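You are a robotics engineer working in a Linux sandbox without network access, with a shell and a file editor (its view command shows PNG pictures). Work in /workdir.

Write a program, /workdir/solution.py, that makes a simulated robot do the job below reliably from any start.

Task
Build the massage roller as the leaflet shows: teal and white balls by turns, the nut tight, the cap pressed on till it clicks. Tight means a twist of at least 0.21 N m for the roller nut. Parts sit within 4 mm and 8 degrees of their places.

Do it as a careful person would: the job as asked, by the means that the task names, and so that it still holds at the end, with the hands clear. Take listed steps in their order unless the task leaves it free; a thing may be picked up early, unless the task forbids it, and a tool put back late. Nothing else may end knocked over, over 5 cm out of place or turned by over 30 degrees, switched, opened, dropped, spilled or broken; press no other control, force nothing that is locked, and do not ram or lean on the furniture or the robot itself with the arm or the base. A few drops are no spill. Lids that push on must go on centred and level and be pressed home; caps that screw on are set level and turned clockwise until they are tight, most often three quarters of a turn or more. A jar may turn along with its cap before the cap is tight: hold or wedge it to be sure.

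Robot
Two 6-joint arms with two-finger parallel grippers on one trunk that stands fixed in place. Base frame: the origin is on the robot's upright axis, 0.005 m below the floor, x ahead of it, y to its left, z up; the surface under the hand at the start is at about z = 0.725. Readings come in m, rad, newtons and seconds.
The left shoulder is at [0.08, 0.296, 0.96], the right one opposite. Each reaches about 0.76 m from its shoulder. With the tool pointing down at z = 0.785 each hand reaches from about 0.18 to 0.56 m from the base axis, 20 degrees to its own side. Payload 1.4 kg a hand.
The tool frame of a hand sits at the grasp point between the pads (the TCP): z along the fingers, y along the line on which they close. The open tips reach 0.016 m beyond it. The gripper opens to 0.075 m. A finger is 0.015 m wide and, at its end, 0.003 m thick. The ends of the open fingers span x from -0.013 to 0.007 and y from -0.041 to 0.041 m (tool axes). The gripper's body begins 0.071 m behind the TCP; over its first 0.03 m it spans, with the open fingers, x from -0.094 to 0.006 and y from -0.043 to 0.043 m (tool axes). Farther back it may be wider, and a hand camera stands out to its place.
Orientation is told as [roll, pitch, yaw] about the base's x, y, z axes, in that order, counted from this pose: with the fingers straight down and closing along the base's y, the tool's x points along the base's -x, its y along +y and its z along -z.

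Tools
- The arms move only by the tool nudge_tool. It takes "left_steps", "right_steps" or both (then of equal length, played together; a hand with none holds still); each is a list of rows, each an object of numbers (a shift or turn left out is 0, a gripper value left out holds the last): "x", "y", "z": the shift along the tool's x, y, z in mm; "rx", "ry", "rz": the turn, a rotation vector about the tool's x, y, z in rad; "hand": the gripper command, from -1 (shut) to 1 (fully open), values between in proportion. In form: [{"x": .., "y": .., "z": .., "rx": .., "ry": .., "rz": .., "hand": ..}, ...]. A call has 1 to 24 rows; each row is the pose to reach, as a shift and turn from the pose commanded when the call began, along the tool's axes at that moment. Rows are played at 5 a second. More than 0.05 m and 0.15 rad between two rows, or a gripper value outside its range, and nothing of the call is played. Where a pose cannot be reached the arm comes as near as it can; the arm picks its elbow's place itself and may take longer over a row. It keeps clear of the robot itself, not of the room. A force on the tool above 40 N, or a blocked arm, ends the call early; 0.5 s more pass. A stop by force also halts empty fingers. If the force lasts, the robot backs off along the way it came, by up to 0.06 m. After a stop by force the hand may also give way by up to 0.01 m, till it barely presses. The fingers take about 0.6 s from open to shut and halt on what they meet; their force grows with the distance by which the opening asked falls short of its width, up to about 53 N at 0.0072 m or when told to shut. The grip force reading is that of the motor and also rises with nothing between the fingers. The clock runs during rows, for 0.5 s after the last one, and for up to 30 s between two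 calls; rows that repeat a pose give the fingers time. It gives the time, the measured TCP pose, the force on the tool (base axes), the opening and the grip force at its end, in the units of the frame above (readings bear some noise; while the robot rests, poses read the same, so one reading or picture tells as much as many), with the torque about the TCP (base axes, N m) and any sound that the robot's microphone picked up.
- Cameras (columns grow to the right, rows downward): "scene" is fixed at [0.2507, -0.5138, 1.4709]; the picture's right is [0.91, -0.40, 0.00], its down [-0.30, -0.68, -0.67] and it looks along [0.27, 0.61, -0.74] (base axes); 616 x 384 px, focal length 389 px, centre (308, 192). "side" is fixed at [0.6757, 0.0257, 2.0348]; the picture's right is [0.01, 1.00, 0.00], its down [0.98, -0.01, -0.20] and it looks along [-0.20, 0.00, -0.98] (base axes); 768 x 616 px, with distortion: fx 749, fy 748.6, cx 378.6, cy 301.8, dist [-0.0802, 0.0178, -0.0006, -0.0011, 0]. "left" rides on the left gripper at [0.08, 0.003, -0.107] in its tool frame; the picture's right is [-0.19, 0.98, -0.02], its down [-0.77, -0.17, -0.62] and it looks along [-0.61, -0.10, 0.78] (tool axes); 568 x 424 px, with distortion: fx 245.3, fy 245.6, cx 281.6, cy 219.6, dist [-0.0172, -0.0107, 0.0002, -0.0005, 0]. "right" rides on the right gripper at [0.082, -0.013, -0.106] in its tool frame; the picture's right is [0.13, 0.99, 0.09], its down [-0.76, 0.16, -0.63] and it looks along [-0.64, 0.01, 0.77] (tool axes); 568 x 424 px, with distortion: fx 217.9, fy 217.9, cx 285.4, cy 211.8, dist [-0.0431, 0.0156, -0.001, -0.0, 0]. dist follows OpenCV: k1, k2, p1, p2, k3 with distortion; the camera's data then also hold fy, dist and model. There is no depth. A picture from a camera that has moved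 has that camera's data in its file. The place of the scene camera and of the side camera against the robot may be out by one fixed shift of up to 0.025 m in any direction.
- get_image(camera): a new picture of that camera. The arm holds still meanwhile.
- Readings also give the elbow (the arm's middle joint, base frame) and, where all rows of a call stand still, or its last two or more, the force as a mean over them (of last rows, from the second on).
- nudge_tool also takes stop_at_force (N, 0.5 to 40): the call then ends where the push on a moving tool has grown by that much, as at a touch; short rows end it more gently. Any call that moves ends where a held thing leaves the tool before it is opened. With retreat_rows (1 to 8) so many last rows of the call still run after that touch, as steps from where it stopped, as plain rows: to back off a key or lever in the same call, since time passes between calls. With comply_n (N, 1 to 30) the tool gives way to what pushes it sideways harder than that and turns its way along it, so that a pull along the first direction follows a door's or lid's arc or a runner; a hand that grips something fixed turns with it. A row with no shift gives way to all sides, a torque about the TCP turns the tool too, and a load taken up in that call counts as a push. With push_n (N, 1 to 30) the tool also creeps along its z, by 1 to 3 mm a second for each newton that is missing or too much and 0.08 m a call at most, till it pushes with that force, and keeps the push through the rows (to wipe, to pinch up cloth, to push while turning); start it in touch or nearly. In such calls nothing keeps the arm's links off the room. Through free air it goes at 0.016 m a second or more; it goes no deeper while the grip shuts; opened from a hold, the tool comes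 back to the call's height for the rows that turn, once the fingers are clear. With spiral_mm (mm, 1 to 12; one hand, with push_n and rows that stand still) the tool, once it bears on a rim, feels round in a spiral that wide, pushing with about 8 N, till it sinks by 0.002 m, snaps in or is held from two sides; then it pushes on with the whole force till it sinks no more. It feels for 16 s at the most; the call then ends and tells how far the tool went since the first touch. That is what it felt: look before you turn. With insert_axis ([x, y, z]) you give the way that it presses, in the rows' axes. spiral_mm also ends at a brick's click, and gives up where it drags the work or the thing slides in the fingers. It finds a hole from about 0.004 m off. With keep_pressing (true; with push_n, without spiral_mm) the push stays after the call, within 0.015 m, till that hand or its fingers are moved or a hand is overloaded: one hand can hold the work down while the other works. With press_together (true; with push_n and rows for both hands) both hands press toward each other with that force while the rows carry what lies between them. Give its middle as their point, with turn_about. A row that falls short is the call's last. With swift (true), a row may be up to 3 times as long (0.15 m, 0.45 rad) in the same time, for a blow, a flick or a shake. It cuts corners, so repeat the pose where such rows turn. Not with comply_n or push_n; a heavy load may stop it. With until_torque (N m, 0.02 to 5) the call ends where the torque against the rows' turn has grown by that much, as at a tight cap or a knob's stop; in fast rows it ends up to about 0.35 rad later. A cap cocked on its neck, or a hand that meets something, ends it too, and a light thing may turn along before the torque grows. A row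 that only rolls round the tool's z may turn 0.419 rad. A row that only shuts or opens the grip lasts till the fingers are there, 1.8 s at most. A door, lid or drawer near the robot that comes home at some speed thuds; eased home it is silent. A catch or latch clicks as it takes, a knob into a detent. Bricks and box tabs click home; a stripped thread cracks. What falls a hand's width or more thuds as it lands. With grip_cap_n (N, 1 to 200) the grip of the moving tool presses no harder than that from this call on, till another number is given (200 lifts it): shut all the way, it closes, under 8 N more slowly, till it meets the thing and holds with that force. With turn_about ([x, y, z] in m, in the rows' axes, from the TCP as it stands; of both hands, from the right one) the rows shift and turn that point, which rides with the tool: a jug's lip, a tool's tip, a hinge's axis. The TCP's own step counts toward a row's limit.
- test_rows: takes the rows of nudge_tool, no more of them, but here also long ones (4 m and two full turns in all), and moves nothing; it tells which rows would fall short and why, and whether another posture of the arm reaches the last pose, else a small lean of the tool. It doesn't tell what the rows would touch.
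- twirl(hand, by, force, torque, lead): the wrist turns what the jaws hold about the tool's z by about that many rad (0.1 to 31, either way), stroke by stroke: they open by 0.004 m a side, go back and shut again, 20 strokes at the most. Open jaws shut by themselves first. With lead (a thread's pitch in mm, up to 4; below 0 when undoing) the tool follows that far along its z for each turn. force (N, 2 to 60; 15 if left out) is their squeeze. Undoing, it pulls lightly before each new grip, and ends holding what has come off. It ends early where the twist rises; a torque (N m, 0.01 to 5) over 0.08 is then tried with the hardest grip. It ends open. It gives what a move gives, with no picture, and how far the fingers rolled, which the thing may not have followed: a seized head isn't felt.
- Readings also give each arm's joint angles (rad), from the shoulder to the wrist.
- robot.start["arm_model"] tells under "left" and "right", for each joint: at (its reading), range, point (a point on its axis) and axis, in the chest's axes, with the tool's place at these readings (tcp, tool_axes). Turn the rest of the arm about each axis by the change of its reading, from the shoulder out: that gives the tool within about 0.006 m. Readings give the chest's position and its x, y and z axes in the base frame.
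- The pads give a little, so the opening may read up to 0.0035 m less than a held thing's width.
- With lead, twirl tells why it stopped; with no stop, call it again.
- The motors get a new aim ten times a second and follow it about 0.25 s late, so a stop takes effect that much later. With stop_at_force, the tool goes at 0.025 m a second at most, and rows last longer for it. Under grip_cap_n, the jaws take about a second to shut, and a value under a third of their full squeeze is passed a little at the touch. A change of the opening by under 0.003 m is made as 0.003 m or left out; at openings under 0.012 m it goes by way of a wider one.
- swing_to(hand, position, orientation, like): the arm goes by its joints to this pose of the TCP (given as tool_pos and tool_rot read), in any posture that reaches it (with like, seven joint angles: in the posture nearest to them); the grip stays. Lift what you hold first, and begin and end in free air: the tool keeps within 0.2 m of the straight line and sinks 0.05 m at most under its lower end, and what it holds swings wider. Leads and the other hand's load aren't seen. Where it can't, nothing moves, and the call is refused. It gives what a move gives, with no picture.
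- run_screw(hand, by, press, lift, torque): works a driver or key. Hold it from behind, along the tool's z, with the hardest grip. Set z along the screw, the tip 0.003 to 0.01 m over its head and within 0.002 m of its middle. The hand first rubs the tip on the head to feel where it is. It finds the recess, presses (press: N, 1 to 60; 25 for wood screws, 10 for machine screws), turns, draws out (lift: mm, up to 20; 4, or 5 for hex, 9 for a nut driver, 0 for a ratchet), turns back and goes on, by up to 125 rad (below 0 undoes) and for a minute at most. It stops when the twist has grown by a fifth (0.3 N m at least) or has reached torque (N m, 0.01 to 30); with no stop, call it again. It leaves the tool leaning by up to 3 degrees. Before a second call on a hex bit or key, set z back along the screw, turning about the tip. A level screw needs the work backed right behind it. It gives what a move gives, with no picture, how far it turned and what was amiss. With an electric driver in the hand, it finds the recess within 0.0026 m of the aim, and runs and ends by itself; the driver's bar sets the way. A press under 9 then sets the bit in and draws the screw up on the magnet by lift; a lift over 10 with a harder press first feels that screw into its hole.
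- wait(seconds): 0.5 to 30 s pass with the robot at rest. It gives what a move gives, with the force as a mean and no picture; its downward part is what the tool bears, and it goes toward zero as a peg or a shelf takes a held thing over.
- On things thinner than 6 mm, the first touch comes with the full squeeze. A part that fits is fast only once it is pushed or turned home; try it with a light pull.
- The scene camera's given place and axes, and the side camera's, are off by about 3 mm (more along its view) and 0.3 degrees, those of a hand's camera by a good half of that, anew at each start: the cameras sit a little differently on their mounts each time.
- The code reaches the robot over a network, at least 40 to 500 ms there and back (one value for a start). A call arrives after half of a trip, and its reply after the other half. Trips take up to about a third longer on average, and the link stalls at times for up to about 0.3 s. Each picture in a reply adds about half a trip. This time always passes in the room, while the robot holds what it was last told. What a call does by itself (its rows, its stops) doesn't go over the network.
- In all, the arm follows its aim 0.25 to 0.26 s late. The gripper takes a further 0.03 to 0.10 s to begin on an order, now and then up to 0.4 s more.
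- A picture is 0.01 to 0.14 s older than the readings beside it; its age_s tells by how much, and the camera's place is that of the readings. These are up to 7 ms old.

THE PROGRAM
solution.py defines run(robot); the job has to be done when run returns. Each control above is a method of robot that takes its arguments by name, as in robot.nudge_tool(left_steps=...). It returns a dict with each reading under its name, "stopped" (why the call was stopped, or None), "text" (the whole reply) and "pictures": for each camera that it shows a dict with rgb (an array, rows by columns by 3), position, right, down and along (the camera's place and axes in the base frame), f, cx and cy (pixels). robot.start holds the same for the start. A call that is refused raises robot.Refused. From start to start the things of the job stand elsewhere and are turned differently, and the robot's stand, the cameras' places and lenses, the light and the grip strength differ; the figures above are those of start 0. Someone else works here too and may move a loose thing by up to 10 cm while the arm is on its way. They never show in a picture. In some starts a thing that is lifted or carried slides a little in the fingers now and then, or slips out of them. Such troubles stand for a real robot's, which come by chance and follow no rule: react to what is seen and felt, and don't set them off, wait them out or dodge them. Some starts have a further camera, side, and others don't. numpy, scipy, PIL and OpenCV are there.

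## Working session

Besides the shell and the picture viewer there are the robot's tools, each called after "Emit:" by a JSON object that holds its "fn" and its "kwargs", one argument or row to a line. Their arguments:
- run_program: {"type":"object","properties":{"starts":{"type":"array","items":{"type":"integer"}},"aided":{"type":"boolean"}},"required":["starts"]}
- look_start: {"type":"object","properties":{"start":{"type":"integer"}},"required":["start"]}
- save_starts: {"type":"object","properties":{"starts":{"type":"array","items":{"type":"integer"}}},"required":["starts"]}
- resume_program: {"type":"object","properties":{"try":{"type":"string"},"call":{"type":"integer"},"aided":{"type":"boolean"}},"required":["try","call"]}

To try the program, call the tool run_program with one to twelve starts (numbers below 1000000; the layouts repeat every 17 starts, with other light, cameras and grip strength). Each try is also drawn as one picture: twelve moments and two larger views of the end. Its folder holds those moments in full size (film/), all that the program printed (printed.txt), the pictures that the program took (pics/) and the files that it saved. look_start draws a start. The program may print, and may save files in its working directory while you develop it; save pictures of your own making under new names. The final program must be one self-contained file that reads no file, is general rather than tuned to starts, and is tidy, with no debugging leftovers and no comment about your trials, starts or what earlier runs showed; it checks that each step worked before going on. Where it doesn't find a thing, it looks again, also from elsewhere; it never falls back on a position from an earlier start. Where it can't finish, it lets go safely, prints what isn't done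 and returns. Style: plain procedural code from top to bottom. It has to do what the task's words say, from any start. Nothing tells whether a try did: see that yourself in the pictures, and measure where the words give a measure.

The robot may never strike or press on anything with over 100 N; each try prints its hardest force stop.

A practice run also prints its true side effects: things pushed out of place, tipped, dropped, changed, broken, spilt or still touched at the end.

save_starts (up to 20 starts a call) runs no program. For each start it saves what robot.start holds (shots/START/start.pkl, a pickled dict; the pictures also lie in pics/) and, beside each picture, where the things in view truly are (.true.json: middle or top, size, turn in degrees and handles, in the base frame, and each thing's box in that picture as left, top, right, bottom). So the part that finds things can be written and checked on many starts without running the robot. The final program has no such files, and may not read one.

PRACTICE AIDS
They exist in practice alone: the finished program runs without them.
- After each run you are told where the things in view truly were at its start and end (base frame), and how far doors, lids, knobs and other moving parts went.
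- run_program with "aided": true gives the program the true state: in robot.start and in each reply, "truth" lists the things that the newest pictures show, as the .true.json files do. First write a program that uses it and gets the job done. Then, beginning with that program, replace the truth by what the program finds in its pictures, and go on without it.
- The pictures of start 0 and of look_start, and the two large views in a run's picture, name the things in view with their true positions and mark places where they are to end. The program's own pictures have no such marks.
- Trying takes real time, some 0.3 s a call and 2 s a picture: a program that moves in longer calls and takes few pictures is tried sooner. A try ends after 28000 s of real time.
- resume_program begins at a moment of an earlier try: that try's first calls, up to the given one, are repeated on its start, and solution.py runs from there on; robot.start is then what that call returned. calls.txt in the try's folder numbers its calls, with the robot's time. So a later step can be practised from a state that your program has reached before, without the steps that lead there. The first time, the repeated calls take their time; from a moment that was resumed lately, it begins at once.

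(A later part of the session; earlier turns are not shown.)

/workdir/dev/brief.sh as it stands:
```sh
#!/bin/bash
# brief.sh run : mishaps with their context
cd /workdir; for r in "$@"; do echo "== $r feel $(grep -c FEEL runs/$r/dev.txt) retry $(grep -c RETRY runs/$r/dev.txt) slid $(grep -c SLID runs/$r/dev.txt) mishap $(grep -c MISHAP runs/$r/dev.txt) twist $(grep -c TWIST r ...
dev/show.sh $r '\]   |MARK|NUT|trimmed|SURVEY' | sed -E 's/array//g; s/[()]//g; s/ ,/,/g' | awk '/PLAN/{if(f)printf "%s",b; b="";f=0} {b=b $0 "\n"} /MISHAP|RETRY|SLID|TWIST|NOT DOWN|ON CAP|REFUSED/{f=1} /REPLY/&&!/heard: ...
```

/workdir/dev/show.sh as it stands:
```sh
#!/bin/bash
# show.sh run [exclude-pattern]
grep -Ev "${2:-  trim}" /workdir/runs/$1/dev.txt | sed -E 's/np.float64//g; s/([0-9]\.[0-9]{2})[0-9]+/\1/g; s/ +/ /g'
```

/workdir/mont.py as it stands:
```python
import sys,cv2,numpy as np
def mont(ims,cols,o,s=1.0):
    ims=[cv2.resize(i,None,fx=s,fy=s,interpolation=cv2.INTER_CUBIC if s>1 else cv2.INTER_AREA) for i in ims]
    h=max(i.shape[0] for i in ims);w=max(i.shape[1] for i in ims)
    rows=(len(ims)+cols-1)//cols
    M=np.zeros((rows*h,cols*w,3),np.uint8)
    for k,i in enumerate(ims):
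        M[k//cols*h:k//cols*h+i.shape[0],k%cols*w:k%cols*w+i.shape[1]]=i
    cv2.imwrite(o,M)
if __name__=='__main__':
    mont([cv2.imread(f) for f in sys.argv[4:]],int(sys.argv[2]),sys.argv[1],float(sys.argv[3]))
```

Emit:
{"fn": "run_program", "kwargs": {
  "starts": [20,23,7,25,11,13,14,15,22,29]
}}

```text
start 20: the program ran to its end; ended at 1693 s after 984 calls; force stops 0; side effects: none; picture: runs/025_start20/film.png
truly, at the start (base frame, m): steel rod middle [0.641, 0.085, 0.781], turned 83.0 degrees; steel rod middle [0.62, 0.075, 0.781], turned 140.0 degrees; steel rod middle [0.597, 0.037, 0.781], turned -45.0 degrees; steel rod middle [0.616, -0.047, 0.781], turned 92.0 degrees; massage ball middle [0.568, 0.178, 0.734], turned 148.0 degrees; massage ball middle [0.452, -0.009, 0.742], turned -104.0 degrees; massage ball middle [0.436, -0.192, 0.742], turned 167.0 degrees; massage ball middle [0.423, -0.25, 0.742], turned -14.0 degrees; massage ball middle [0.449, 0.066, 0.742], turned 48.0 degrees; massage ball middle [0.402, -0.022, 0.742], turned -15.0 degrees; massage ball middle [0.383, -0.34, 0.742], turned -53.0 degrees; massage ball middle [0.317, 0.186, 0.734], turned -143.0 degrees; massage ball middle [0.361, -0.276, 0.742], turned 152.0 degrees; massage ball middle [0.357, -0.209, 0.742], turned -129.0 degrees; massage ball middle [0.422, -0.312, 0.742], turned -117.0 degrees; massage ball middle [0.412, 0.095, 0.742], turned -106.0 degrees
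truly, at the end (base frame, m): steel rod middle [0.527, -0.089, 0.793], turned 48.0 degrees; steel rod middle [0.523, -0.13, 0.793], turned 156.0 degrees; steel rod middle [0.486, -0.085, 0.793], turned -72.0 degrees; steel rod middle [0.482, -0.126, 0.793], turned 88.0 degrees; massage ball middle [0.486, -0.085, 0.824], turned 13.0 degrees; massage ball middle [0.482, -0.126, 0.77], turned -113.0 degrees; massage ball middle [0.486, -0.085, 0.77], turned 99.0 degrees; massage ball middle [0.527, -0.09, 0.77], turned 52.0 degrees; massage ball middle [0.486, -0.085, 0.797], turned -3.0 degrees; massage ball middle [0.482, -0.126, 0.797], turned -32.0 degrees; massage ball middle [0.527, -0.089, 0.824], turned -94.0 degrees; massage ball middle [0.522, -0.13, 0.77], turned -108.0 degrees; massage ball middle [0.527, -0.09, 0.797], turned 144.0 degrees; massage ball middle [0.481, -0.126, 0.824], turned -113.0 degrees; massage ball middle [0.522, -0.13, 0.824], turned -117.0 degrees; massage ball middle [0.523, -0.13, 0.797], turned 130.0 degrees
The massage roller is built.

start 23: the program ran to its end; ended at 1481 s after 548 calls; force stops 0; side effects: none; picture: runs/025_start23/film.png
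truly, at the start (base frame, m): steel rod middle [0.558, 0.229, 0.791], turned 176.0 degrees; steel rod middle [0.577, 0.143, 0.791], turned 40.0 degrees; steel rod middle [0.551, 0.141, 0.791], turned -155.0 degrees; steel rod middle [0.579, 0.106, 0.791], turned 134.0 degrees; massage ball middle [0.414, 0.235, 0.751], turned 123.0 degrees; massage ball middle [0.414, -0.284, 0.743], turned 161.0 degrees; massage ball middle [0.333, -0.097, 0.751], turned 19.0 degrees; massage ball middle [0.374, 0.14, 0.751], turned 106.0 degrees; massage ball middle [0.416, -0.125, 0.751], turned 38.0 degrees; massage ball middle [0.437, 0.085, 0.751], turned -39.0 degrees; massage ball middle [0.363, -0.249, 0.751], turned 93.0 degrees; massage ball middle [0.371, 0.208, 0.751], turned -4.0 degrees; massage ball middle [0.419, -0.184, 0.751], turned -133.0 degrees; massage ball middle [0.267, -0.158, 0.743], turned -90.0 degrees; massage ball middle [0.313, 0.059, 0.751], turned 153.0 degrees; massage ball middle [0.426, 0.162, 0.751], turned -172.0 degrees
truly, at the end (base frame, m): steel rod middle [0.444, 0.017, 0.803], turned 156.0 degrees; steel rod middle [0.486, -0.023, 0.803], turned 65.0 degrees; steel rod middle [0.445, -0.024, 0.803], turned -143.0 degrees; steel rod middle [0.326, 0.003, 0.742], turned -23.0 degrees; massage ball middle [0.414, 0.235, 0.751], turned 123.0 degrees; massage ball middle [0.414, -0.284, 0.743], turned 161.0 degrees; massage ball middle [0.333, -0.097, 0.751], turned 19.0 degrees; massage ball middle [0.374, 0.14, 0.751], turned 106.0 degrees; massage ball middle [0.415, -0.125, 0.751], turned 38.0 degrees; massage ball middle [0.437, 0.085, 0.751], turned -39.0 degrees; massage ball middle [0.363, -0.249, 0.751], turned 93.0 degrees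; massage ball middle [0.371, 0.208, 0.751], turned -4.0 degrees; massage ball middle [0.419, -0.184, 0.751], turned -133.0 degrees; massage ball middle [0.267, -0.158, 0.743], turned -90.0 degrees; massage ball middle [0.313, 0.059, 0.751], turned 153.0 degrees; massage ball middle [0.426, 0.161, 0.751], turned -172.0 degrees
Not done: the rods, layer 1 of the balls, layer 2 of the balls, layer 3 of the balls, the disc, the washer, the nut, the cap.

start 7: the program ran to its end; ended at 1868 s after 1067 calls; force stops 0; side effects: none; picture: runs/025_start7/film.png
truly, at the start (base frame, m): steel rod middle [0.62, 0.226, 0.785], turned -119.0 degrees; steel rod middle [0.623, 0.172, 0.785], turned 143.0 degrees; steel rod middle [0.616, 0.103, 0.785], turned -7.0 degrees; steel rod middle [0.6, 0.056, 0.785], turned -132.0 degrees; massage ball middle [0.47, 0.221, 0.745], turned -1.0 degrees; massage ball middle [0.429, -0.21, 0.745], turned -100.0 degrees; massage ball middle [0.506, 0.181, 0.745], turned 73.0 degrees; massage ball middle [0.436, -0.167, 0.745], turned -91.0 degrees; massage ball middle [0.413, 0.152, 0.745], turned 155.0 degrees; massage ball middle [0.471, 0.126, 0.745], turned 141.0 degrees; massage ball middle [0.326, -0.218, 0.745], turned 60.0 degrees; massage ball middle [0.375, 0.22, 0.745], turned 83.0 degrees; massage ball middle [0.403, -0.074, 0.745], turned -103.0 degrees; massage ball middle [0.383, -0.144, 0.745], turned 119.0 degrees; massage ball middle [0.351, 0.121, 0.745], turned 145.0 degrees; massage ball middle [0.323, -0.125, 0.745], turned -43.0 degrees
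truly, at the end (base frame, m): steel rod middle [0.479, 0.016, 0.797], turned -156.0 degrees; steel rod middle [0.475, -0.024, 0.797], turned 116.0 degrees; steel rod middle [0.516, -0.028, 0.797], turned -5.0 degrees; steel rod middle [0.52, 0.013, 0.797], turned -171.0 degrees; massage ball middle [0.515, -0.028, 0.773], turned -43.0 degrees; massage ball middle [0.52, 0.013, 0.773], turned -129.0 degrees; massage ball middle [0.479, 0.017, 0.773], turned 46.0 degrees; massage ball middle [0.475, -0.024, 0.773], turned -111.0 degrees; massage ball middle [0.515, -0.028, 0.8], turned 157.0 degrees; massage ball middle [0.516, -0.028, 0.827], turned 33.0 degrees; massage ball middle [0.479, 0.017, 0.8], turned 50.0 degrees; massage ball middle [0.479, 0.017, 0.827], turned 17.0 degrees; massage ball middle [0.475, -0.024, 0.8], turned -96.0 degrees; massage ball middle [0.52, 0.013, 0.827], turned 110.0 degrees; massage ball middle [0.52, 0.013, 0.8], turned 132.0 degrees; massage ball middle [0.475, -0.025, 0.827], turned 3.0 degrees
The massage roller is built.

start 25: the program ran to its end; ended at 35 s after 18 calls; force stops 0; side effects: none; picture: runs/025_start25/film.png
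truly, at the start (base frame, m): steel rod middle [0.69, 0.026, 0.788], turned -93.0 degrees; steel rod middle [0.648, -0.012, 0.788], turned -147.0 degrees; steel rod middle [0.625, -0.021, 0.788], turned -78.0 degrees; steel rod middle [0.615, -0.046, 0.788], turned 61.0 degrees; massage ball middle [0.342, -0.135, 0.749], turned -39.0 degrees; massage ball middle [0.213, -0.207, 0.741], turned -98.0 degrees; massage ball middle [0.56, 0.093, 0.749], turned -158.0 degrees; massage ball middle [0.375, -0.082, 0.749], turned 95.0 degrees; massage ball middle [0.55, 0.197, 0.749], turned -108.0 degrees; massage ball middle [0.217, -0.105, 0.749], turned 7.0 degrees; massage ball middle [0.507, 0.039, 0.749], turned -153.0 degrees; massage ball middle [0.266, -0.042, 0.749], turned 57.0 degrees; massage ball middle [0.514, 0.122, 0.749], turned -135.0 degrees; massage ball middle [0.604, 0.134, 0.749], turned -47.0 degrees; massage ball middle [0.416, 0.083, 0.749], turned -41.0 degrees; massage ball middle [0.335, 0.012, 0.749], turned 75.0 degrees
truly, at the end (base frame, m): steel rod middle [0.69, 0.026, 0.788], turned -93.0 degrees; steel rod middle [0.648, -0.012, 0.788], turned -147.0 degrees; steel rod middle [0.625, -0.021, 0.788], turned -78.0 degrees; steel rod middle [0.615, -0.046, 0.788], turned 61.0 degrees; massage ball middle [0.342, -0.135, 0.749], turned -39.0 degrees; massage ball middle [0.213, -0.207, 0.741], turned -98.0 degrees; massage ball middle [0.56, 0.093, 0.749], turned -158.0 degrees; massage ball middle [0.375, -0.082, 0.749], turned 95.0 degrees; massage ball middle [0.55, 0.197, 0.749], turned -108.0 degrees; massage ball middle [0.217, -0.105, 0.749], turned 7.0 degrees; massage ball middle [0.507, 0.039, 0.749], turned -153.0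 degrees; massage ball middle [0.266, -0.042, 0.749], turned 57.0 degrees; massage ball middle [0.514, 0.122, 0.749], turned -135.0 degrees; massage ball middle [0.604, 0.134, 0.749], turned -47.0 degrees; massage ball middle [0.416, 0.083, 0.749], turned -41.0 degrees; massage ball middle [0.335, 0.012, 0.749], turned 75.0 degrees
Not done: the rods, layer 1 of the balls, layer 2 of the balls, layer 3 of the balls, the disc, the washer, the nut, the cap.

start 11: the program ran to its end; ended at 2029 s after 1075 calls; force stops 0; side effects: none; picture: runs/025_start11/film.png
truly, at the start (base frame, m): steel rod middle [0.579, 0.201, 0.787], turned -60.0 degrees; steel rod middle [0.598, 0.115, 0.787], turned 19.0 degrees; steel rod middle [0.584, 0.093, 0.787], turned -110.0 degrees; steel rod middle [0.589, 0.032, 0.787], turned 41.0 degrees; massage ball middle [0.546, 0.273, 0.74], turned 73.0 degrees; massage ball middle [0.438, -0.28, 0.748], turned -150.0 degrees; massage ball middle [0.458, 0.148, 0.748], turned 129.0 degrees; massage ball middle [0.435, -0.189, 0.748], turned -79.0 degrees; massage ball middle [0.428, -0.131, 0.748], turned 38.0 degrees; massage ball middle [0.472, 0.063, 0.748], turned 161.0 degrees; massage ball middle [0.363, -0.327, 0.74], turned -4.0 degrees; massage ball middle [0.36, 0.195, 0.748], turned 36.0 degrees; massage ball middle [0.34, 0.152, 0.748], turned -58.0 degrees; massage ball middle [0.37, -0.215, 0.748], turned -175.0 degrees; massage ball middle [0.376, 0.037, 0.748], turned -144.0 degrees; massage ball middle [0.353, -0.147, 0.748], turned -68.0 degrees
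truly, at the end (base frame, m): steel rod middle [0.474, -0.018, 0.799], turned -88.0 degrees; steel rod middle [0.514, -0.06, 0.799], turned 35.0 degrees; steel rod middle [0.515, -0.019, 0.799], turned -136.0 degrees; steel rod middle [0.473, -0.059, 0.799], turned 24.0 degrees; massage ball middle [0.514, -0.059, 0.83], turned -67.0 degrees; massage ball middle [0.515, -0.018, 0.83], turned -23.0 degrees; massage ball middle [0.515, -0.018, 0.803], turned 113.0 degrees; massage ball middle [0.514, -0.06, 0.803], turned -45.0 degrees; massage ball middle [0.474, -0.018, 0.803], turned 17.0 degrees; massage ball middle [0.474, -0.018, 0.776], turned 125.0 degrees; massage ball middle [0.473, -0.058, 0.776], turned 119.0 degrees; massage ball middle [0.474, -0.018, 0.83], turned 1.0 degrees; massage ball middle [0.514, -0.06, 0.776], turned -9.0 degrees; massage ball middle [0.473, -0.059, 0.83], turned 175.0 degrees; massage ball middle [0.473, -0.059, 0.803], turned -149.0 degrees; massage ball middle [0.514, -0.018, 0.776], turned 0.0 degrees
The massage roller is built.

start 13: the program ran to its end; ended at 1975 s after 1040 calls; force stops 0; side effects: none; picture: runs/025_start13/film.png
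truly, at the start (base frame, m): steel rod middle [0.587, 0.184, 0.772], turned 120.0 degrees; steel rod middle [0.569, 0.117, 0.772], turned 44.0 degrees; steel rod middle [0.582, 0.077, 0.772], turned -94.0 degrees; steel rod middle [0.558, 0.029, 0.772], turned -70.0 degrees; massage ball middle [0.428, 0.244, 0.724], turned 160.0 degrees; massage ball middle [0.462, 0.165, 0.732], turned 71.0 degrees; massage ball middle [0.459, 0.091, 0.732], turned -70.0 degrees; massage ball middle [0.38, 0.046, 0.732], turned -150.0 degrees; massage ball middle [0.433, -0.14, 0.732], turned 130.0 degrees; massage ball middle [0.413, -0.193, 0.732], turned 115.0 degrees; massage ball middle [0.395, 0.183, 0.732], turned -23.0 degrees; massage ball middle [0.309, -0.241, 0.732], turned -134.0 degrees; massage ball middle [0.35, -0.232, 0.732], turned 106.0 degrees; massage ball middle [0.376, 0.106, 0.732], turned 164.0 degrees; massage ball middle [0.417, -0.286, 0.732], turned -175.0 degrees; massage ball middle [0.254, -0.147, 0.724], turned 150.0 degrees
truly, at the end (base frame, m): steel rod middle [0.454, -0.03, 0.784], turned 83.0 degrees; steel rod middle [0.495, -0.033, 0.784], turned 11.0 degrees; steel rod middle [0.493, -0.074, 0.784], turned -58.0 degrees; steel rod middle [0.452, -0.071, 0.784], turned -69.0 degrees; massage ball middle [0.493, -0.073, 0.76], turned 64.0 degrees; massage ball middle [0.495, -0.032, 0.814], turned -53.0 degrees; massage ball middle [0.454, -0.03, 0.76], turned -81.0 degrees; massage ball middle [0.454, -0.03, 0.787], turned -142.0 degrees; massage ball middle [0.495, -0.032, 0.76], turned 150.0 degrees; massage ball middle [0.452, -0.07, 0.787], turned 71.0 degrees; massage ball middle [0.492, -0.074, 0.787], turned -74.0 degrees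; massage ball middle [0.493, -0.074, 0.814], turned -115.0 degrees; massage ball middle [0.454, -0.03, 0.814], turned 9.0 degrees; massage ball middle [0.452, -0.071, 0.76], turned 103.0 degrees; massage ball middle [0.495, -0.032, 0.787], turned -80.0 degrees; massage ball middle [0.452, -0.07, 0.814], turned 132.0 degrees
The massage roller is built.

start 14: the program ran to its end; ended at 1764 s after 1049 calls; force stops 0; side effects: none; picture: runs/025_start14/film.png
truly, at the start (base frame, m): steel rod middle [0.599, 0.246, 0.775], turned 9.0 degrees; steel rod middle [0.595, 0.211, 0.775], turned -71.0 degrees; steel rod middle [0.569, 0.16, 0.775], turned -166.0 degrees; steel rod middle [0.593, 0.097, 0.775], turned 36.0 degrees; massage ball middle [0.477, 0.333, 0.728], turned -173.0 degrees; massage ball middle [0.427, -0.249, 0.728], turned 108.0 degrees; massage ball middle [0.468, 0.222, 0.736], turned 114.0 degrees; massage ball middle [0.401, -0.162, 0.736], turned 167.0 degrees; massage ball middle [0.338, 0.261, 0.736], turned -120.0 degrees; massage ball middle [0.498, 0.126, 0.736], turned 113.0 degrees; massage ball middle [0.287, -0.179, 0.728], turned -86.0 degrees; massage ball middle [0.455, -0.075, 0.736], turned -50.0 degrees; massage ball middle [0.36, -0.112, 0.736], turned 35.0 degrees; massage ball middle [0.288, -0.067, 0.728], turned 11.0 degrees; massage ball middle [0.336, 0.118, 0.736], turned 174.0 degrees; massage ball middle [0.362, 0.206, 0.736], turned 91.0 degrees
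truly, at the end (base frame, m): steel rod middle [0.507, 0.038, 0.787], turned -39.0 degrees; steel rod middle [0.507, -0.003, 0.787], turned -28.0 degrees; steel rod middle [0.466, 0.039, 0.787], turned 173.0 degrees; steel rod middle [0.466, -0.002, 0.787], turned 23.0 degrees; massage ball middle [0.467, 0.039, 0.818], turned 52.0 degrees; massage ball middle [0.466, -0.002, 0.818], turned -147.0 degrees; massage ball middle [0.507, -0.003, 0.764], turned 78.0 degrees; massage ball middle [0.466, -0.003, 0.764], turned -141.0 degrees; massage ball middle [0.507, -0.002, 0.791], turned -94.0 degrees; massage ball middle [0.467, 0.038, 0.764], turned 86.0 degrees; massage ball middle [0.507, 0.038, 0.764], turned -111.0 degrees; massage ball middle [0.507, -0.003, 0.818], turned -95.0 degrees; massage ball middle [0.507, 0.038, 0.791], turned -12.0 degrees; massage ball middle [0.467, 0.038, 0.791], turned 30.0 degrees; massage ball middle [0.466, -0.003, 0.791], turned -178.0 degrees; massage ball middle [0.507, 0.039, 0.818], turned 44.0 degrees
The massage roller is built.

start 15: the program ran to its end; ended at 2009 s after 1135 calls; force stops 0; side effects: none; picture: runs/025_start15/film.png
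truly, at the start (base frame, m): steel rod middle [0.603, 0.251, 0.777], turned -173.0 degrees; steel rod middle [0.604, 0.23, 0.777], turned 124.0 degrees; steel rod middle [0.581, 0.155, 0.777], turned -65.0 degrees; steel rod middle [0.597, 0.104, 0.777], turned -4.0 degrees; massage ball middle [0.432, 0.261, 0.737], turned 126.0 degrees; massage ball middle [0.48, -0.207, 0.737], turned 69.0 degrees; massage ball middle [0.387, -0.124, 0.737], turned -112.0 degrees; massage ball middle [0.494, -0.127, 0.737], turned 72.0 degrees; massage ball middle [0.415, 0.161, 0.737], turned 73.0 degrees; massage ball middle [0.446, 0.133, 0.737], turned -162.0 degrees; massage ball middle [0.322, -0.193, 0.729], turned 158.0 degrees; massage ball middle [0.347, 0.188, 0.737], turned -59.0 degrees; massage ball middle [0.447, -0.078, 0.737], turned 85.0 degrees; massage ball middle [0.377, -0.189, 0.737], turned -110.0 degrees; massage ball middle [0.349, 0.067, 0.737], turned -55.0 degrees; massage ball middle [0.478, 0.17, 0.737], turned 64.0 degrees
truly, at the end (base frame, m): steel rod middle [0.535, 0.042, 0.789], turned 176.0 degrees; steel rod middle [0.537, 0.001, 0.789], turned 132.0 degrees; steel rod middle [0.494, 0.04, 0.789], turned -83.0 degrees; steel rod middle [0.496, -0.001, 0.789], turned -12.0 degrees; massage ball middle [0.494, 0.041, 0.819], turned 101.0 degrees; massage ball middle [0.496, -0.001, 0.765], turned 101.0 degrees; massage ball middle [0.494, 0.041, 0.765], turned -75.0 degrees; massage ball middle [0.496, -0.001, 0.819], turned 23.0 degrees; massage ball middle [0.537, 0.001, 0.792], turned 61.0 degrees; massage ball middle [0.537, 0.001, 0.819], turned -178.0 degrees; massage ball middle [0.493, 0.04, 0.792], turned 173.0 degrees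; massage ball middle [0.535, 0.043, 0.792], turned -77.0 degrees; massage ball middle [0.537, 0.001, 0.765], turned 55.0 degrees; massage ball middle [0.535, 0.043, 0.765], turned -28.0 degrees; massage ball middle [0.496, 0.0, 0.792], turned -13.0 degrees; massage ball middle [0.535, 0.043, 0.819], turned 103.0 degrees
The massage roller is built.

start 22: the program ran to its end; ended at 1876 s after 780 calls; force stops 0; side effects: roller hub tipped; roller ball11 on the floor; roller ball23 on the floor; picture: runs/025_start22/film.png
truly, at the start (base frame, m): steel rod middle [0.561, 0.125, 0.781], turned -85.0 degrees; steel rod middle [0.529, 0.107, 0.781], turned -25.0 degrees; steel rod middle [0.537, 0.055, 0.781], turned 143.0 degrees; steel rod middle [0.566, -0.006, 0.781], turned -125.0 degrees; massage ball middle [0.433, 0.216, 0.733], turned -171.0 degrees; massage ball middle [0.376, -0.392, 0.733], turned -33.0 degrees; massage ball middle [0.436, 0.03, 0.741], turned 48.0 degrees; massage ball middle [0.41, 0.104, 0.741], turned 154.0 degrees; massage ball middle [0.328, -0.236, 0.741], turned -34.0 degrees; massage ball middle [0.325, -0.053, 0.741], turned -10.0 degrees; massage ball middle [0.238, -0.219, 0.733], turned 86.0 degrees; massage ball middle [0.23, 0.185, 0.733], turned 2.0 degrees; massage ball middle [0.39, -0.215, 0.741], turned 62.0 degrees; massage ball middle [0.324, 0.063, 0.741], turned -8.0 degrees; massage ball middle [0.405, -0.262, 0.741], turned 133.0 degrees; massage ball middle [0.258, -0.14, 0.733], turned 172.0 degrees
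truly, at the end (base frame, m): steel rod middle [0.443, -0.232, 0.745], turned -7.0 degrees; steel rod middle [0.441, -0.24, 0.78], turned 13.0 degrees; steel rod middle [0.404, -0.225, 0.78], turned -171.0 degrees; steel rod middle [0.409, -0.214, 0.745], turned 139.0 degrees; massage ball middle [0.433, 0.216, 0.733], turned -171.0 degrees; massage ball middle [0.36, -0.432, 0.733], turned 21.0 degrees; massage ball middle [0.453, -0.208, 0.751], turned -32.0 degrees; massage ball middle [0.366, -0.401, 0.734], turned 172.0 degrees; massage ball middle [0.321, -0.066, 0.741], turned -36.0 degrees; massage ball middle [-0.339, -0.266, 0.013], turned 31.0 degrees; massage ball middle [0.238, -0.219, 0.733], turned 86.0 degrees; massage ball middle [0.23, 0.185, 0.733], turned 2.0 degrees; massage ball middle [0.406, -0.223, 0.742], turned -34.0 degrees; massage ball middle [0.415, -0.198, 0.749], turned -18.0 degrees; massage ball middle [0.314, -0.345, 0.733], turned 117.0 degrees; massage ball middle [0.024, -0.245, 0.013], turned 124.0 degrees
Not done: layer 2 of the balls, layer 3 of the balls, the disc, the washer, the nut, the cap.

start 29: the program ran to its end; ended at 1867 s after 1142 calls; force stops 0; side effects: none; picture: runs/025_start29/film.png
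truly, at the start (base frame, m): steel rod middle [0.628, 0.267, 0.778], turned -167.0 degrees; steel rod middle [0.618, 0.24, 0.778], turned -48.0 degrees; steel rod middle [0.614, 0.174, 0.778], turned 178.0 degrees; steel rod middle [0.617, 0.137, 0.778], turned 113.0 degrees; massage ball middle [0.515, 0.326, 0.731], turned -65.0 degrees; massage ball middle [0.474, -0.229, 0.73], turned -161.0 degrees; massage ball middle [0.466, 0.21, 0.738], turned 67.0 degrees; massage ball middle [0.464, -0.123, 0.738], turned 166.0 degrees; massage ball middle [0.401, 0.29, 0.738], turned 97.0 degrees; massage ball middle [0.361, -0.041, 0.738], turned 42.0 degrees; massage ball middle [0.319, -0.207, 0.73], turned -157.0 degrees; massage ball middle [0.442, -0.014, 0.738], turned -133.0 degrees; massage ball middle [0.462, 0.165, 0.738], turned -99.0 degrees; massage ball middle [0.304, -0.057, 0.73], turned -51.0 degrees; massage ball middle [0.38, 0.161, 0.738], turned -11.0 degrees; massage ball middle [0.41, 0.229, 0.738], turned 17.0 degrees
truly, at the end (base frame, m): steel rod middle [0.544, 0.033, 0.79], turned -123.0 degrees; steel rod middle [0.546, 0.074, 0.79], turned -97.0 degrees; steel rod middle [0.505, 0.077, 0.79], turned 149.0 degrees; steel rod middle [0.503, 0.036, 0.79], turned 102.0 degrees; massage ball middle [0.505, 0.077, 0.766], turned 156.0 degrees; massage ball middle [0.546, 0.075, 0.82], turned -132.0 degrees; massage ball middle [0.505, 0.077, 0.82], turned -30.0 degrees; massage ball middle [0.503, 0.036, 0.82], turned 139.0 degrees; massage ball middle [0.544, 0.033, 0.793], turned 69.0 degrees; massage ball middle [0.544, 0.033, 0.766], turned 53.0 degrees; massage ball middle [0.546, 0.074, 0.766], turned -49.0 degrees; massage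 ball middle [0.546, 0.074, 0.793], turned -125.0 degrees; massage ball middle [0.544, 0.033, 0.82], turned -136.0 degrees; massage ball middle [0.502, 0.036, 0.766], turned -105.0 degrees; massage ball middle [0.502, 0.036, 0.793], turned -15.0 degrees; massage ball middle [0.505, 0.077, 0.793], turned -22.0 degrees
The massage roller is built.
```

```bash
cd /workdir; for r in runs/025*; do dev/brief.sh ${r#runs/} | head -1; done; cat runs/025_start25/dev.txt | cut -c1-200; dev/brief.sh 025_start22 | head -40
```

```text
== 025_start11 feel 2 retry 2 slid 1 mishap 0 twist 0 oncap 0 [1038 1963] MARK part cpu 144
== 025_start13 feel 0 retry 0 slid 0 mishap 1 twist 0 oncap 0 [999 1904] MARK part cpu 177
== 025_start14 feel 2 retry 2 slid 0 mishap 0 twist 0 oncap 0 [1011 1703] MARK part cpu 141
== 025_start15 feel 4 retry 3 slid 2 mishap 1 twist 0 oncap 0 [1083 1925] MARK part cpu 163
== 025_start20 feel 1 retry 1 slid 0 mishap 0 twist 0 oncap 0 [947 1634] MARK part cpu 139
== 025_start22 feel 0 retry 0 slid 0 mishap 12 twist 0 oncap 0 [751 1802] MARK part cpu 191
== 025_start23 feel 0 retry 0 slid 0 mishap 12 twist 0 oncap 0 [519 1392] MARK part cpu 517
== 025_start25 feel 0 retry 0 slid 0 mishap 0 twist 0 oncap 0 
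== 025_start29 feel 9 retry 6 slid 2 mishap 0 twist 0 oncap 0 [1100 1798] MARK part cpu 135
== 025_start7 feel 1 retry 2 slid 0 mishap 1 twist 0 oncap 0 [1031 1810] MARK part cpu 177
[4 8] no view look
[6 12] no view look
[8 16] no view look
[10 18] no view look
[12 22] no view look
[14 26] no view look
== 025_start22 feel 0 retry 0 slid 0 mishap 12 twist 0 oncap 0 [751 1802] MARK part cpu 191
[410 958] PLAN 'left', 'white ball', [-134.12, -154.52, 14.16], 1.0, [ 20.7, -20.7, 69.4], [ 0.6, -0.79, -0.79, 48., 3.11]
[412 969] REPLY nudge_tool heard: thud, thud, thud, thud
[413 969] pick 50 0.66 [-0.19 0.2 -0.03] 78 True
[415 973] pick 28 0.60 [ 0.34 -0.03 0.03] 82 False
[420 983] pick 0 0.63 [-0.73 -0.05 -0.08] 46 False
[421 986] gap 28.8 [ 1.13 -1.42 -0.5 ]
[426 998] MISHAP
[427 1003] SET DOWN [ 0. 0. 1. -137.68 12.87 13.9 ]
[463 1093] PLAN None
[463 1093] MISHAP
[492 1166] PLAN None
[492 1166] MISHAP
[519 1232] PLAN None
[519 1232] MISHAP
[548 1303] PLAN None
[548 1303] MISHAP
[577 1376] PLAN None
[577 1376] MISHAP
[606 1448] PLAN None
[606 1448] MISHAP
[635 1518] PLAN None
[635 1518] MISHAP
[664 1587] PLAN None
[664 1587] MISHAP
[693 1658] PLAN None
[693 1658] MISHAP
[722 1730] PLAN None
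[722 1730] MISHAP
[751 1802] PLAN None
[751 1802] MISHAP
```

```bash
cd /workdir && cat src/30_pictures.py; python - <<'E'
import cv2,glob
from mont import mont
F=sorted(glob.glob('runs/025_start25/pics/*.png'));print(F)
mont([cv2.resize(cv2.imread(f),(426,318)) for f in F[-6:]],3,'v/a.png')
E
```

```text
# ---------------------------------------------------------------- pictures

LUMA = np.float32([0.3, 0.5, 0.2])
# Brightness and two hues, scaled so that a part's outline stands out more than its shadow's.
TONES = np.float32([1.6 * LUMA, (4, -4, 0), (0, -2.5, 2.5)]).T


def make_view(picture):
    rgb = np.asarray(picture["rgb"], np.float32)
    return {"rgb": rgb, "grey": rgb @ LUMA, "free": np.ones(rgb.shape[:2], np.uint8),
            "f": vec(picture["f"], picture.get("fy", picture["f"])),
            "c": vec(picture["cx"], picture["cy"]) - 0.5,
            "dist": np.array(picture.get("dist", np.zeros(5)), float),
            "read": from_axes([picture[k] for k in ("right", "down", "along")], picture["position"])}


def project(view, points, T=None):
    T = view["T"] if T is None else T
    p = (np.asarray(points, float) - T[:3, 3]) @ T[:3, :3]
    depth = np.maximum(p[..., 2], np.hypot(p[..., 0], p[..., 1]) / 2.6 + 1e-6)
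    x, y = p[..., 0] / depth, p[..., 1] / depth
    k1, k2, p1, p2 = view["dist"][:4]
    r = np.minimum(x * x + y * y, 3.2)
    k = 1 + r * (k1 + r * k2)
    return np.stack([x * k + 2 * p1 * x * y + p2 * (r + 2 * x * x),
                     y * k + p1 * (r + 2 * y * y) + 2 * p2 * x * y], -1) * view["f"] + view["c"]


def rays(view, pixels):
    ideal = ((np.asarray(pixels, float) - view["c"]) / view["f"]).reshape(-1, 1, 2)
    xy = cv2.undistortPoints(ideal, np.eye(3), view["dist"])[:, 0]
    return unit(np.c_[xy, np.ones(len(xy))] @ view["T"][:3, :3].T)


def on_level(view, pixels, z):
    """Where the rays of these pixels reach the height z."""
    eye, d = view["T"][:3, 3], rays(view, pixels)
    return eye + d * ((z - eye[2]) / np.minimum(d[:, 2], -1e-3))[:, None]


def sample(image, pixels):
    flat = np.asarray(pixels, np.float32).reshape(-1, 2)
    grid = np.resize(flat, (len(flat) // 512 + 1, 512, 2))
    values = cv2.remap(image, grid, None, cv2.INTER_LINEAR, borderMode=cv2.BORDER_REPLICATE)
    return values.reshape(-1, *image.shape[2:])[:len(flat)].reshape(pixels.shape[:-1] + image.shape[2:])


def in_sight(view, pixels, margin=4):
    """Which pixels lie in the picture and are not covered by a hand."""
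    size = np.array(view["grey"].shape[::-1])
    return ((pixels > margin) & (pixels < size - 1 - margin)).all(-1) & (sample(view["free"], pixels) > 0)


def profiles(view, pixels, normals, offsets):
    """The colours across an edge, averaged over three pixels along it."""
    line = pixels[:, None] + offsets[None, :, None] * normals[:, None]
    along = (normals[:, ::-1] * [1, -1])[:, None]
    return sum(sample(view["rgb"], line + k * along) for k in (-1, 0, 1)) / 3


def rise(signal):
    """The smoothed slope of profiles; entry i belongs to sample i + 2."""
    return signal[:, 4:] + signal[:, 3:-1] - signal[:, 1:-3] - signal[:, :-4]


def summit(curves, index):
    """The fraction of a step by which each curve's peak lies off index, and whether it is a peak."""
    rows = np.arange(len(curves))
    a, b, c = curves[rows, index - 1], curves[rows, index], curves[rows, index + 1]
    return 0.5 * (a - c) / np.minimum(a - 2 * b + c, -1e-6), (b >= a) & (b >= c)


# ---------------------------------------------------------------- locating a camera against the board

def bright_spots(view):
    """Small bright spots on an even, dark ground (column, row, area): the board's pegs among them."""
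    grey = cv2.GaussianBlur(view["grey"], (0, 0), 0.7)
    ground = cv2.medianBlur(np.uint8(grey), 41).astype(np.float32)
    lift = grey - ground
    peaks = (grey >= cv2.dilate(grey, np.ones((7, 7)))) & (lift > np.maximum(20, 0.25 * ground)) & (ground < 185)
    spots = []
    for y, x in zip(*np.nonzero(peaks & (view["free"] > 0))):
        y0, x0 = max(y - 24, 0), max(x - 24, 0)
        patch = (grey[y0:y + 25, x0:x + 25] - ground[y, x]) / lift[y, x]
        labels = cv2.connectedComponents(np.uint8(patch > 0.3))[1]
        blob = labels == labels[y - y0, x - x0]
        if blob[[0, -1]].any() or blob[:, [0, -1]].any() or patch[blob].max() > 1.0001:
            continue
        ring = cv2.dilate(np.uint8(blob), np.ones((7, 7))) > cv2.dilate(np.uint8(blob), np.ones((3, 3)))
        if patch[ring].std() < 0.16:
            m = cv2.moments(np.clip(patch - 0.5, 0, 0.3) * blob)
            spots.append((x0 + m["m10"] / m["m00"], y0 + m["m01"] / m["m00"], (patch[blob] > 0.5).sum()))
    return np.array(spots).reshape(-1, 3)


def match_pegs(view, spots, reach):
    """The pegs that show as spots of the right size, and those spots."""
    pixels = project(view, PEGS)
    a, b = project(view, PEGS + (4, 0, 0)) - pixels, project(view, PEGS + (0, 4, 0)) - pixels
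    area = np.pi * np.abs(a[:, 0] * b[:, 1] - a[:, 1] * b[:, 0])[:, None]
    spots = np.vstack([spots, (-999, -999, 0)])
    gaps = norm(pixels[:, None] - spots[:, :2]) + 999 * ((spots[:, 2] < 0.5 * area) | (spots[:, 2] > 2 * area + 14))
    found = gaps.min(1) < reach
    return PEGS[found], spots[gaps.argmin(1)[found], :2]


def board_lines(eye):
    """Points on the outlines seen from eye, their directions, and their sort: board, mat or metal."""
    lines = []
    for sort, (near, far, half) in enumerate((BOARD, MAT)):
        corners = np.array([(far, -half, 0), (far, half, 0), (near, half, 0), (near, -half, 0)])
        for a, b in list(zip(corners, np.roll(corners, -1, 0)))[sort:]:
            z = MAT_Z if sort or np.cross(b - a, UP) @ (eye - a) > 0 else 0.0
            points = np.linspace(a, b, int(norm(b - a) / (5, 8)[sort]))[1:-1] + z * UP
            lines.append(np.c_[points, np.tile(unit(b - a), (len(points), 1)), np.full(len(points), sort)])
    for socket in SOCKETS:
        out = circle(0, UP, 1, 16)
        out = out[out @ (socket - eye) > 0]
        lines.append(np.c_[socket + 7.9 * out, np.cross(UP, out), np.full(len(out), 2)])
    lines = np.vstack(lines)
    return lines[:, :3], lines[:, 3:6], lines[:, 6].astype(int)


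def board_colour(view):
    pixels = project(view, np.mgrid[-150:140:12, -240:241:12, 0:1].reshape(3, -1).T)
    pixels = pixels[in_sight(view, pixels)]
    return np.median(sample(view["rgb"], pixels), 0) + 1 if len(pixels) > 9 else np.full(3, 100.0)


def match_lines(view, reach):
    """Outline points with an edge within reach pixels: point, edge pixel, normal and its spread."""
    points, directions, sort = board_lines(view["T"][:3, 3])
    pixels = project(view, points)
    normals = unit(project(view, points + 0.1 * directions) - pixels)[:, ::-1] * [-1, 1]
    offsets = np.arange(-reach - 3, reach + 3.01, 0.5)
    colours = profiles(view, pixels, normals, offsets)
    signal = np.einsum("nsc,nc->ns", colours, np.array([LUMA, (2, -1.3, -0.7), -LUMA])[sort])
    slope, rows = rise(signal), np.arange(len(points))
    index = slope[:, 4:-4].argmax(1) + 4
    fraction, is_peak = summit(slope, index)
    step = signal[rows, index + 8] - signal[rows, index - 4]
    darker = np.minimum(colours[rows, index + 8] @ LUMA, colours[rows, index - 4] @ LUMA) / (view["board"] @ LUMA)
    good = in_sight(view, pixels) & is_peak & (step > 18) & (slope[rows, index] > 0.6 * step)
    good &= np.where(sort == 1, darker > 1.1, (darker > 0.6) & (darker < 1.5))
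    found = pixels + (offsets[index + 2] + 0.5 * fraction)[:, None] * normals
    return points[good], found[good], normals[good], vec(0.4, 0.9, 0.7)[sort[good]]


def track_board(view, spots, guess, reaches, doubt=1.0, start=0.0):
    """The view with its pose fitted to the board, and a score for how much of the board agrees.

    The fit begins at the guess shifted by start; doubt scales how far it may end from the guess.
    """
    view, vague = dict(view, T=shifted(guess, start)), np.diag(np.repeat([20, 0.08], 3) ** -2.0)
    prior = vague / doubt ** 2
    for reach in reaches:
        view["board"] = board_colour(view)
        points, found, normals, spread = match_lines(view, reach)
        pegs, seen = match_pegs(view, spots, 1.5 * reach)
        worth = np.r_[np.ones(len(points)), np.full(2 * len(pegs), 6)]
        points, found = np.vstack([points, pegs, pegs]), np.vstack([found, seen, seen])
        normals = np.vstack([normals, np.repeat(np.eye(2), len(pegs), 0)])
        spread = np.r_[spread, np.full(2 * len(pegs), 0.2)]
        for _ in range(3):
            T = view["T"]
            miss, J = slopes(lambda x: ((project(view, points, changed(T, x)) - found) * normals).sum(1),
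                             np.zeros(6), np.repeat([0.01, 1e-4], 3))
            weight = 1 / (spread * (1 + (miss / (0.25 * reach)) ** 2)) ** 2
            certainty = J.T @ (J * weight[:, None])
            view["T"] = changed(T, -np.linalg.solve(certainty + prior, J.T @ (weight * miss) + prior @ difference(guess, T)))
    away = difference(guess, view["T"])
    return dict(view, certainty=certainty + vague, score=round(worth[np.abs(miss) < 0.7].sum() - away @ prior @ away))


def best_of(views):
    return max(views, key=lambda view: view["score"])


def search_board(view, spots):
    """Fits of the board, knowing only its rough height, from laying the pegs' pattern over the spots."""
    if len(spots) < 4:
        return []
    read = view["read"]
    marks = on_level(dict(view, T=read), spots[:, :2], BOARD_LEVEL) - read[:3, 3]
    marks = marks[norm(marks) < 750]
    guesses, distinct = [], []
    for yaw, scale in itertools.product(np.arange(-0.36, 0.37, 0.06), np.arange(0.82, 1.19, 0.06)):
        turned = scale * marks @ rot(yaw * UP).T
        eyes = (PEGS[:, None] - turned).reshape(-1, 3)
        gaps = norm(eyes[:, None, None] + turned[None, None] - PEGS[None, :, None]).min(2, initial=99)
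        for eye, fit in zip(eyes, np.exp(-(gaps / 9) ** 2).sum(1)):
            guesses.append((fit, pose(rot(yaw * UP) @ read[:3, :3], eye)))
    for _, guess in sorted(guesses, key=lambda g: -g[0])[:400]:
        if len(distinct) < 16 and all(norm(guess[:3, 3] - other[:3, 3]) > 25 for other in distinct):
            distinct.append(guess)
    return [track_board(view, spots, guess, (8, 8, 8, 5, 5, 3, 3, 2)) for guess in distinct]
['runs/025_start25/pics/000_left.png', 'runs/025_start25/pics/000_right.png', 'runs/025_start25/pics/000_scene.png', 'runs/025_start25/pics/000_side.png', 'runs/025_start25/pics/005_left.png', 'runs/025_start25/pics/008_left.png', 'runs/025_start25/pics/010_left.png', 'runs/025_start25/pics/013_right.png', 'runs/025_start25/pics/015_right.png', 'runs/025_start25/pics/018_right.png']
```

View /workdir/v/a.png

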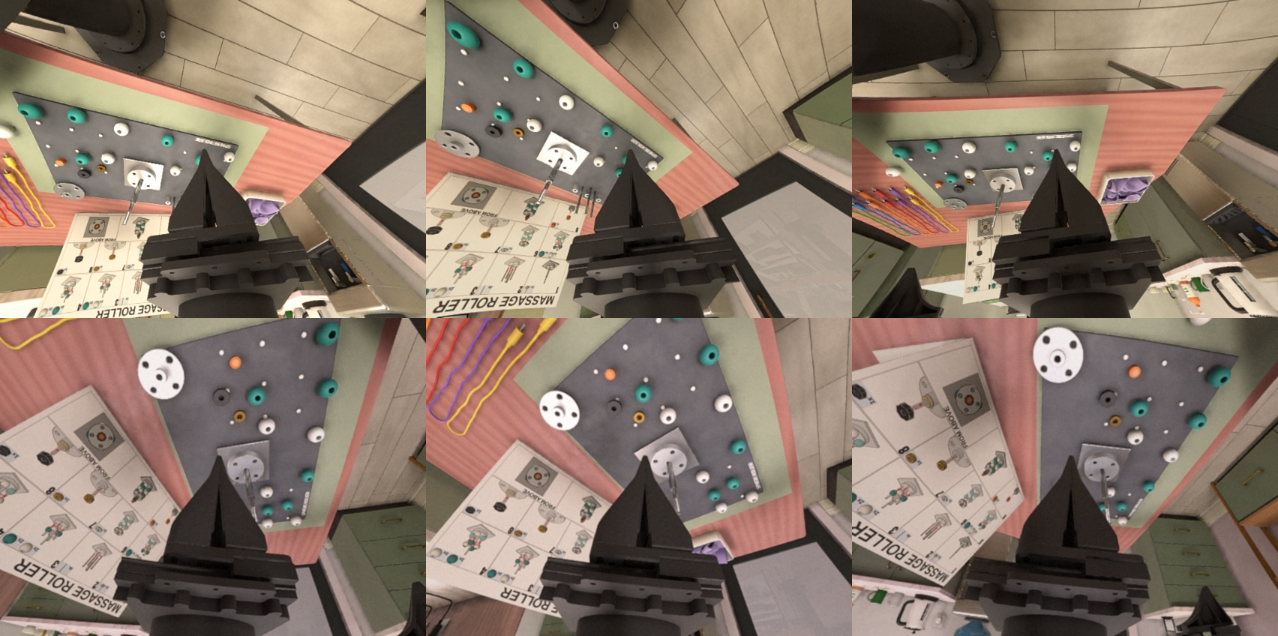

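Emit:
{"fn": "save_starts", "kwargs": {
  "starts": [100,101,102,103,104,105,106,107,108,109,110,111,112,113,114,115,116,117,118,119]
}}

```text
shots/100: start.pkl, pics/000_scene.true.json, pics/000_right.true.json, pics/000_left.true.json, pics/000_side.true.json
shots/101: start.pkl, pics/000_scene.true.json, pics/000_right.true.json, pics/000_left.true.json, pics/000_side.true.json
shots/102: start.pkl, pics/000_scene.true.json, pics/000_right.true.json, pics/000_left.true.json, pics/000_side.true.json
shots/103: start.pkl, pics/000_scene.true.json, pics/000_right.true.json, pics/000_left.true.json, pics/000_side.true.json
shots/104: start.pkl, pics/000_scene.true.json, pics/000_right.true.json, pics/000_left.true.json, pics/000_side.true.json
shots/105: start.pkl, pics/000_scene.true.json, pics/000_right.true.json, pics/000_left.true.json, pics/000_side.true.json
shots/106: start.pkl, pics/000_scene.true.json, pics/000_right.true.json, pics/000_left.true.json, pics/000_side.true.json
shots/107: start.pkl, pics/000_scene.true.json, pics/000_right.true.json, pics/000_left.true.json, pics/000_side.true.json
shots/108: start.pkl, pics/000_scene.true.json, pics/000_right.true.json, pics/000_left.true.json, pics/000_side.true.json
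shots/109: start.pkl, pics/000_scene.true.json, pics/000_right.true.json, pics/000_left.true.json, pics/000_side.true.json
shots/110: start.pkl, pics/000_scene.true.json, pics/000_right.true.json, pics/000_left.true.json, pics/000_side.true.json
shots/111: start.pkl, pics/000_scene.true.json, pics/000_right.true.json, pics/000_left.true.json, pics/000_side.true.json
shots/112: start.pkl, pics/000_scene.true.json, pics/000_right.true.json, pics/000_left.true.json, pics/000_side.true.json
shots/113: start.pkl, pics/000_scene.true.json, pics/000_right.true.json, pics/000_left.true.json, pics/000_side.true.json
shots/114: start.pkl, pics/000_scene.true.json, pics/000_right.true.json, pics/000_left.true.json, pics/000_side.true.json
shots/115: start.pkl, pics/000_scene.true.json, pics/000_right.true.json, pics/000_left.true.json, pics/000_side.true.json
shots/116: start.pkl, pics/000_scene.true.json, pics/000_right.true.json, pics/000_left.true.json, pics/000_side.true.json
shots/117: start.pkl, pics/000_scene.true.json, pics/000_right.true.json, pics/000_left.true.json, pics/000_side.true.json
shots/118: start.pkl, pics/000_scene.true.json, pics/000_right.true.json, pics/000_left.true.json, pics/000_side.true.json
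shots/119: start.pkl, pics/000_scene.true.json, pics/000_right.true.json, pics/000_left.true.json, pics/000_side.true.json
```

```bash
cd /workdir; head -c 700 shots/8/pics/000_scene.true.json; cat src/20_kin.py
```

```text
{"time_s": 0.0, "things": [{"name": "steel rod", "centre": [0.561, 0.203, 0.782], "size": [0.008, 0.008, 0.106], "yaw": -48.0, "tilt": 0, "foot_top_z": [0.728, 0.835], "box": [319, 329, 325, 350]}, {"name": "steel rod", "centre": [0.559, 0.147, 0.782], "size": [0.008, 0.008, 0.106], "yaw": -102.0, "tilt": 0, "foot_top_z": [0.728, 0.835], "box": [297, 302, 303, 325]}, {"name": "steel rod", "centre": [0.549, 0.125, 0.782], "size": [0.008, 0.008, 0.106], "yaw": -33.0, "tilt": 0, "foot_top_z": [0.728, 0.835], "box": [293, 288, 299, 313]}, {"name": "steel rod", "centre": [0.56, 0.1, 0.782], "size": [0.008, 0.008, 0.106], "yaw": 106.0, "tilt": 0, "foot_top_z": [0.728, 0.835], "box": [278, 282, 285

# ---------------------------------------------------------------- the arms' build

JOINTS = [0, 1, 3, 4, 5, 6]                        # the seven readings include one dummy
RAISED = vec(0, 0, 0, 0, np.pi / 2, 0)             # the readings of an arm that points straight up
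# From the shoulder of such an arm: a point on each joint's axis, and last the TCP.
ARM_POINTS = vec((0, 0, 0), (20, 0, 0), (20, 0, 264), (-40, 0, 509), (-40, 0, 583), (-40, 0, 618), (4, 0, 749.3))
LINK_MASS = vec(1.3, 0.9, 0.45, 0.4, 0.6)          # kg, rough: only shapes the sag model
STIFFNESS = vec(80, 80, 80, 10, 10, 10) * 1000     # N mm per rad
FRICTION = vec((5.5, 1.5, 5, 9, 12, 9), (0, 2.4, 2.3, 8.7, 0, 0)) / 1000    # lag in rad: fixed, and per N m borne


def read_pose(reply, hand):
    R = Rotation.from_euler("xyz", reply[hand + "_tool_rot"]).as_matrix() @ FINGERS_DOWN
    return pose(R, 1000 * np.array(reply[hand + "_tool_pos"]))


def tilted(yaw, pitch):
    """Tool axes with the fingers leaning by pitch toward the heading yaw, closing level."""
    return rot(yaw * UP) @ rot(vec(0, -pitch, 0)) @ FINGERS_DOWN


def chain(arm, q):
    """Tool pose, joint axes and joint points at these joint angles (base frame)."""
    R, axes, points = np.eye(3), [], [arm["shoulder"]]
    for axis, link, angle in zip(arm["axes"], np.diff(ARM_POINTS, axis=0), q - RAISED):
        axes.append(R @ axis)
        R = R @ rot(axis * angle)
        points.append(points[-1] + R @ link)
    return pose(R, points[-1]), np.array(axes), np.array(points[:-1])


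def forward(arm, q):
    return chain(arm, q)[0]


def jacobian(axes, points, spot):
    """How each joint shifts a spot that rides with the tool, and how it turns the tool."""
    return np.vstack([np.cross(axes, spot - points).T, axes.T])


def joints_for(arm, goal, spare):
    """The joint angles, elbow up and not stretched, for a tool pose in the base frame, or None."""
    links = np.diff(ARM_POINTS, axis=0)
    offset, upper, fore, short = norm(links[:4])
    wrist = apply(goal, ARM_POINTS[4] - ARM_POINTS[6]) - arm["shoulder"]
    heading = np.arctan2(wrist[1], wrist[0])
    R = rot(-heading * UP) @ goal[:3, :3]
    lean, bend, roll = np.arctan2(R[0, 2], R[2, 2]) % (2 * np.pi), -np.arcsin(R[1, 2]), np.arctan2(R[1, 0], R[1, 1])
    out, high = np.hypot(*wrist[:2]) - offset - short * np.sin(lean), wrist[2] - short * np.cos(lean)
    cosine = (out ** 2 + high ** 2 - upper ** 2 - fore ** 2) / (2 * upper * fore)
    if abs(cosine) > 0.985 - spare:
        return None
    elbow = np.arccos(cosine)
    lift = np.arctan2(out, high) - np.arctan2(fore * np.sin(elbow), upper + fore * cosine)
    elbow -= np.arctan2(links[2, 0], links[2, 2])
    return RAISED + vec(heading, lift, elbow, lean - lift - elbow, bend, roll) * arm["axes"].sum(1)


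def weight_torques(arm, q):
    """The torque of the arm's own weight about each joint, N m."""
    T, axes, points = chain(arm, q)
    centres = np.vstack([(points[1:-1] + points[2:]) / 2, apply(T, vec(-40, 0, -95))])
    borne = np.triu(np.tile(LINK_MASS, (6, 1)), -1)
    levers = borne @ centres - borne.sum(1)[:, None] * points
    return 0.00981 * (levers[:, 0] * axes[:, 1] - levers[:, 1] * axes[:, 0])


def block(*sections):
    """The corners and face planes of a convex body given by sections (z, x from, x to, y from, y to)."""
    corners = vec(*[(x, y, s[0]) for s in sections for x in s[1:3] for y in s[3:]])
    return corners, np.unique(ConvexHull(corners).equations.round(6), axis=0)


# The hand in tool axes; the finger is the one at +y, with the gripper shut.
FINGER = [block((15.5, -3, 7, 0, 3), (-14, -25, 8, 0, 7.5)),
          block((-14, -25, 8, 0, 7.5), (-55, -55, 9, 0, 23), (-73, -68, 9, 0, 23))]
FINGERTIPS = vec(6, 0, 15.5)
PALM = [block((-64, -10, 9, -37, 37), (-75, -10, 9, -37, 37)),
        block((-71, -95, 7, -44, 44), (-101, -95, 7, -44, 44)),
        block((-101, -78, -10, -34, 34), (-150, -78, -10, -34, 34))]


def hand_corners(gap):
    """The corners of each convex piece of a hand with this opening."""
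    fingers = [(corners + (0, gap / 2, 0)) * (1, side, 1) for corners, _ in FINGER for side in (1, -1)]
    return fingers + [corners for corners, _ in PALM]
```

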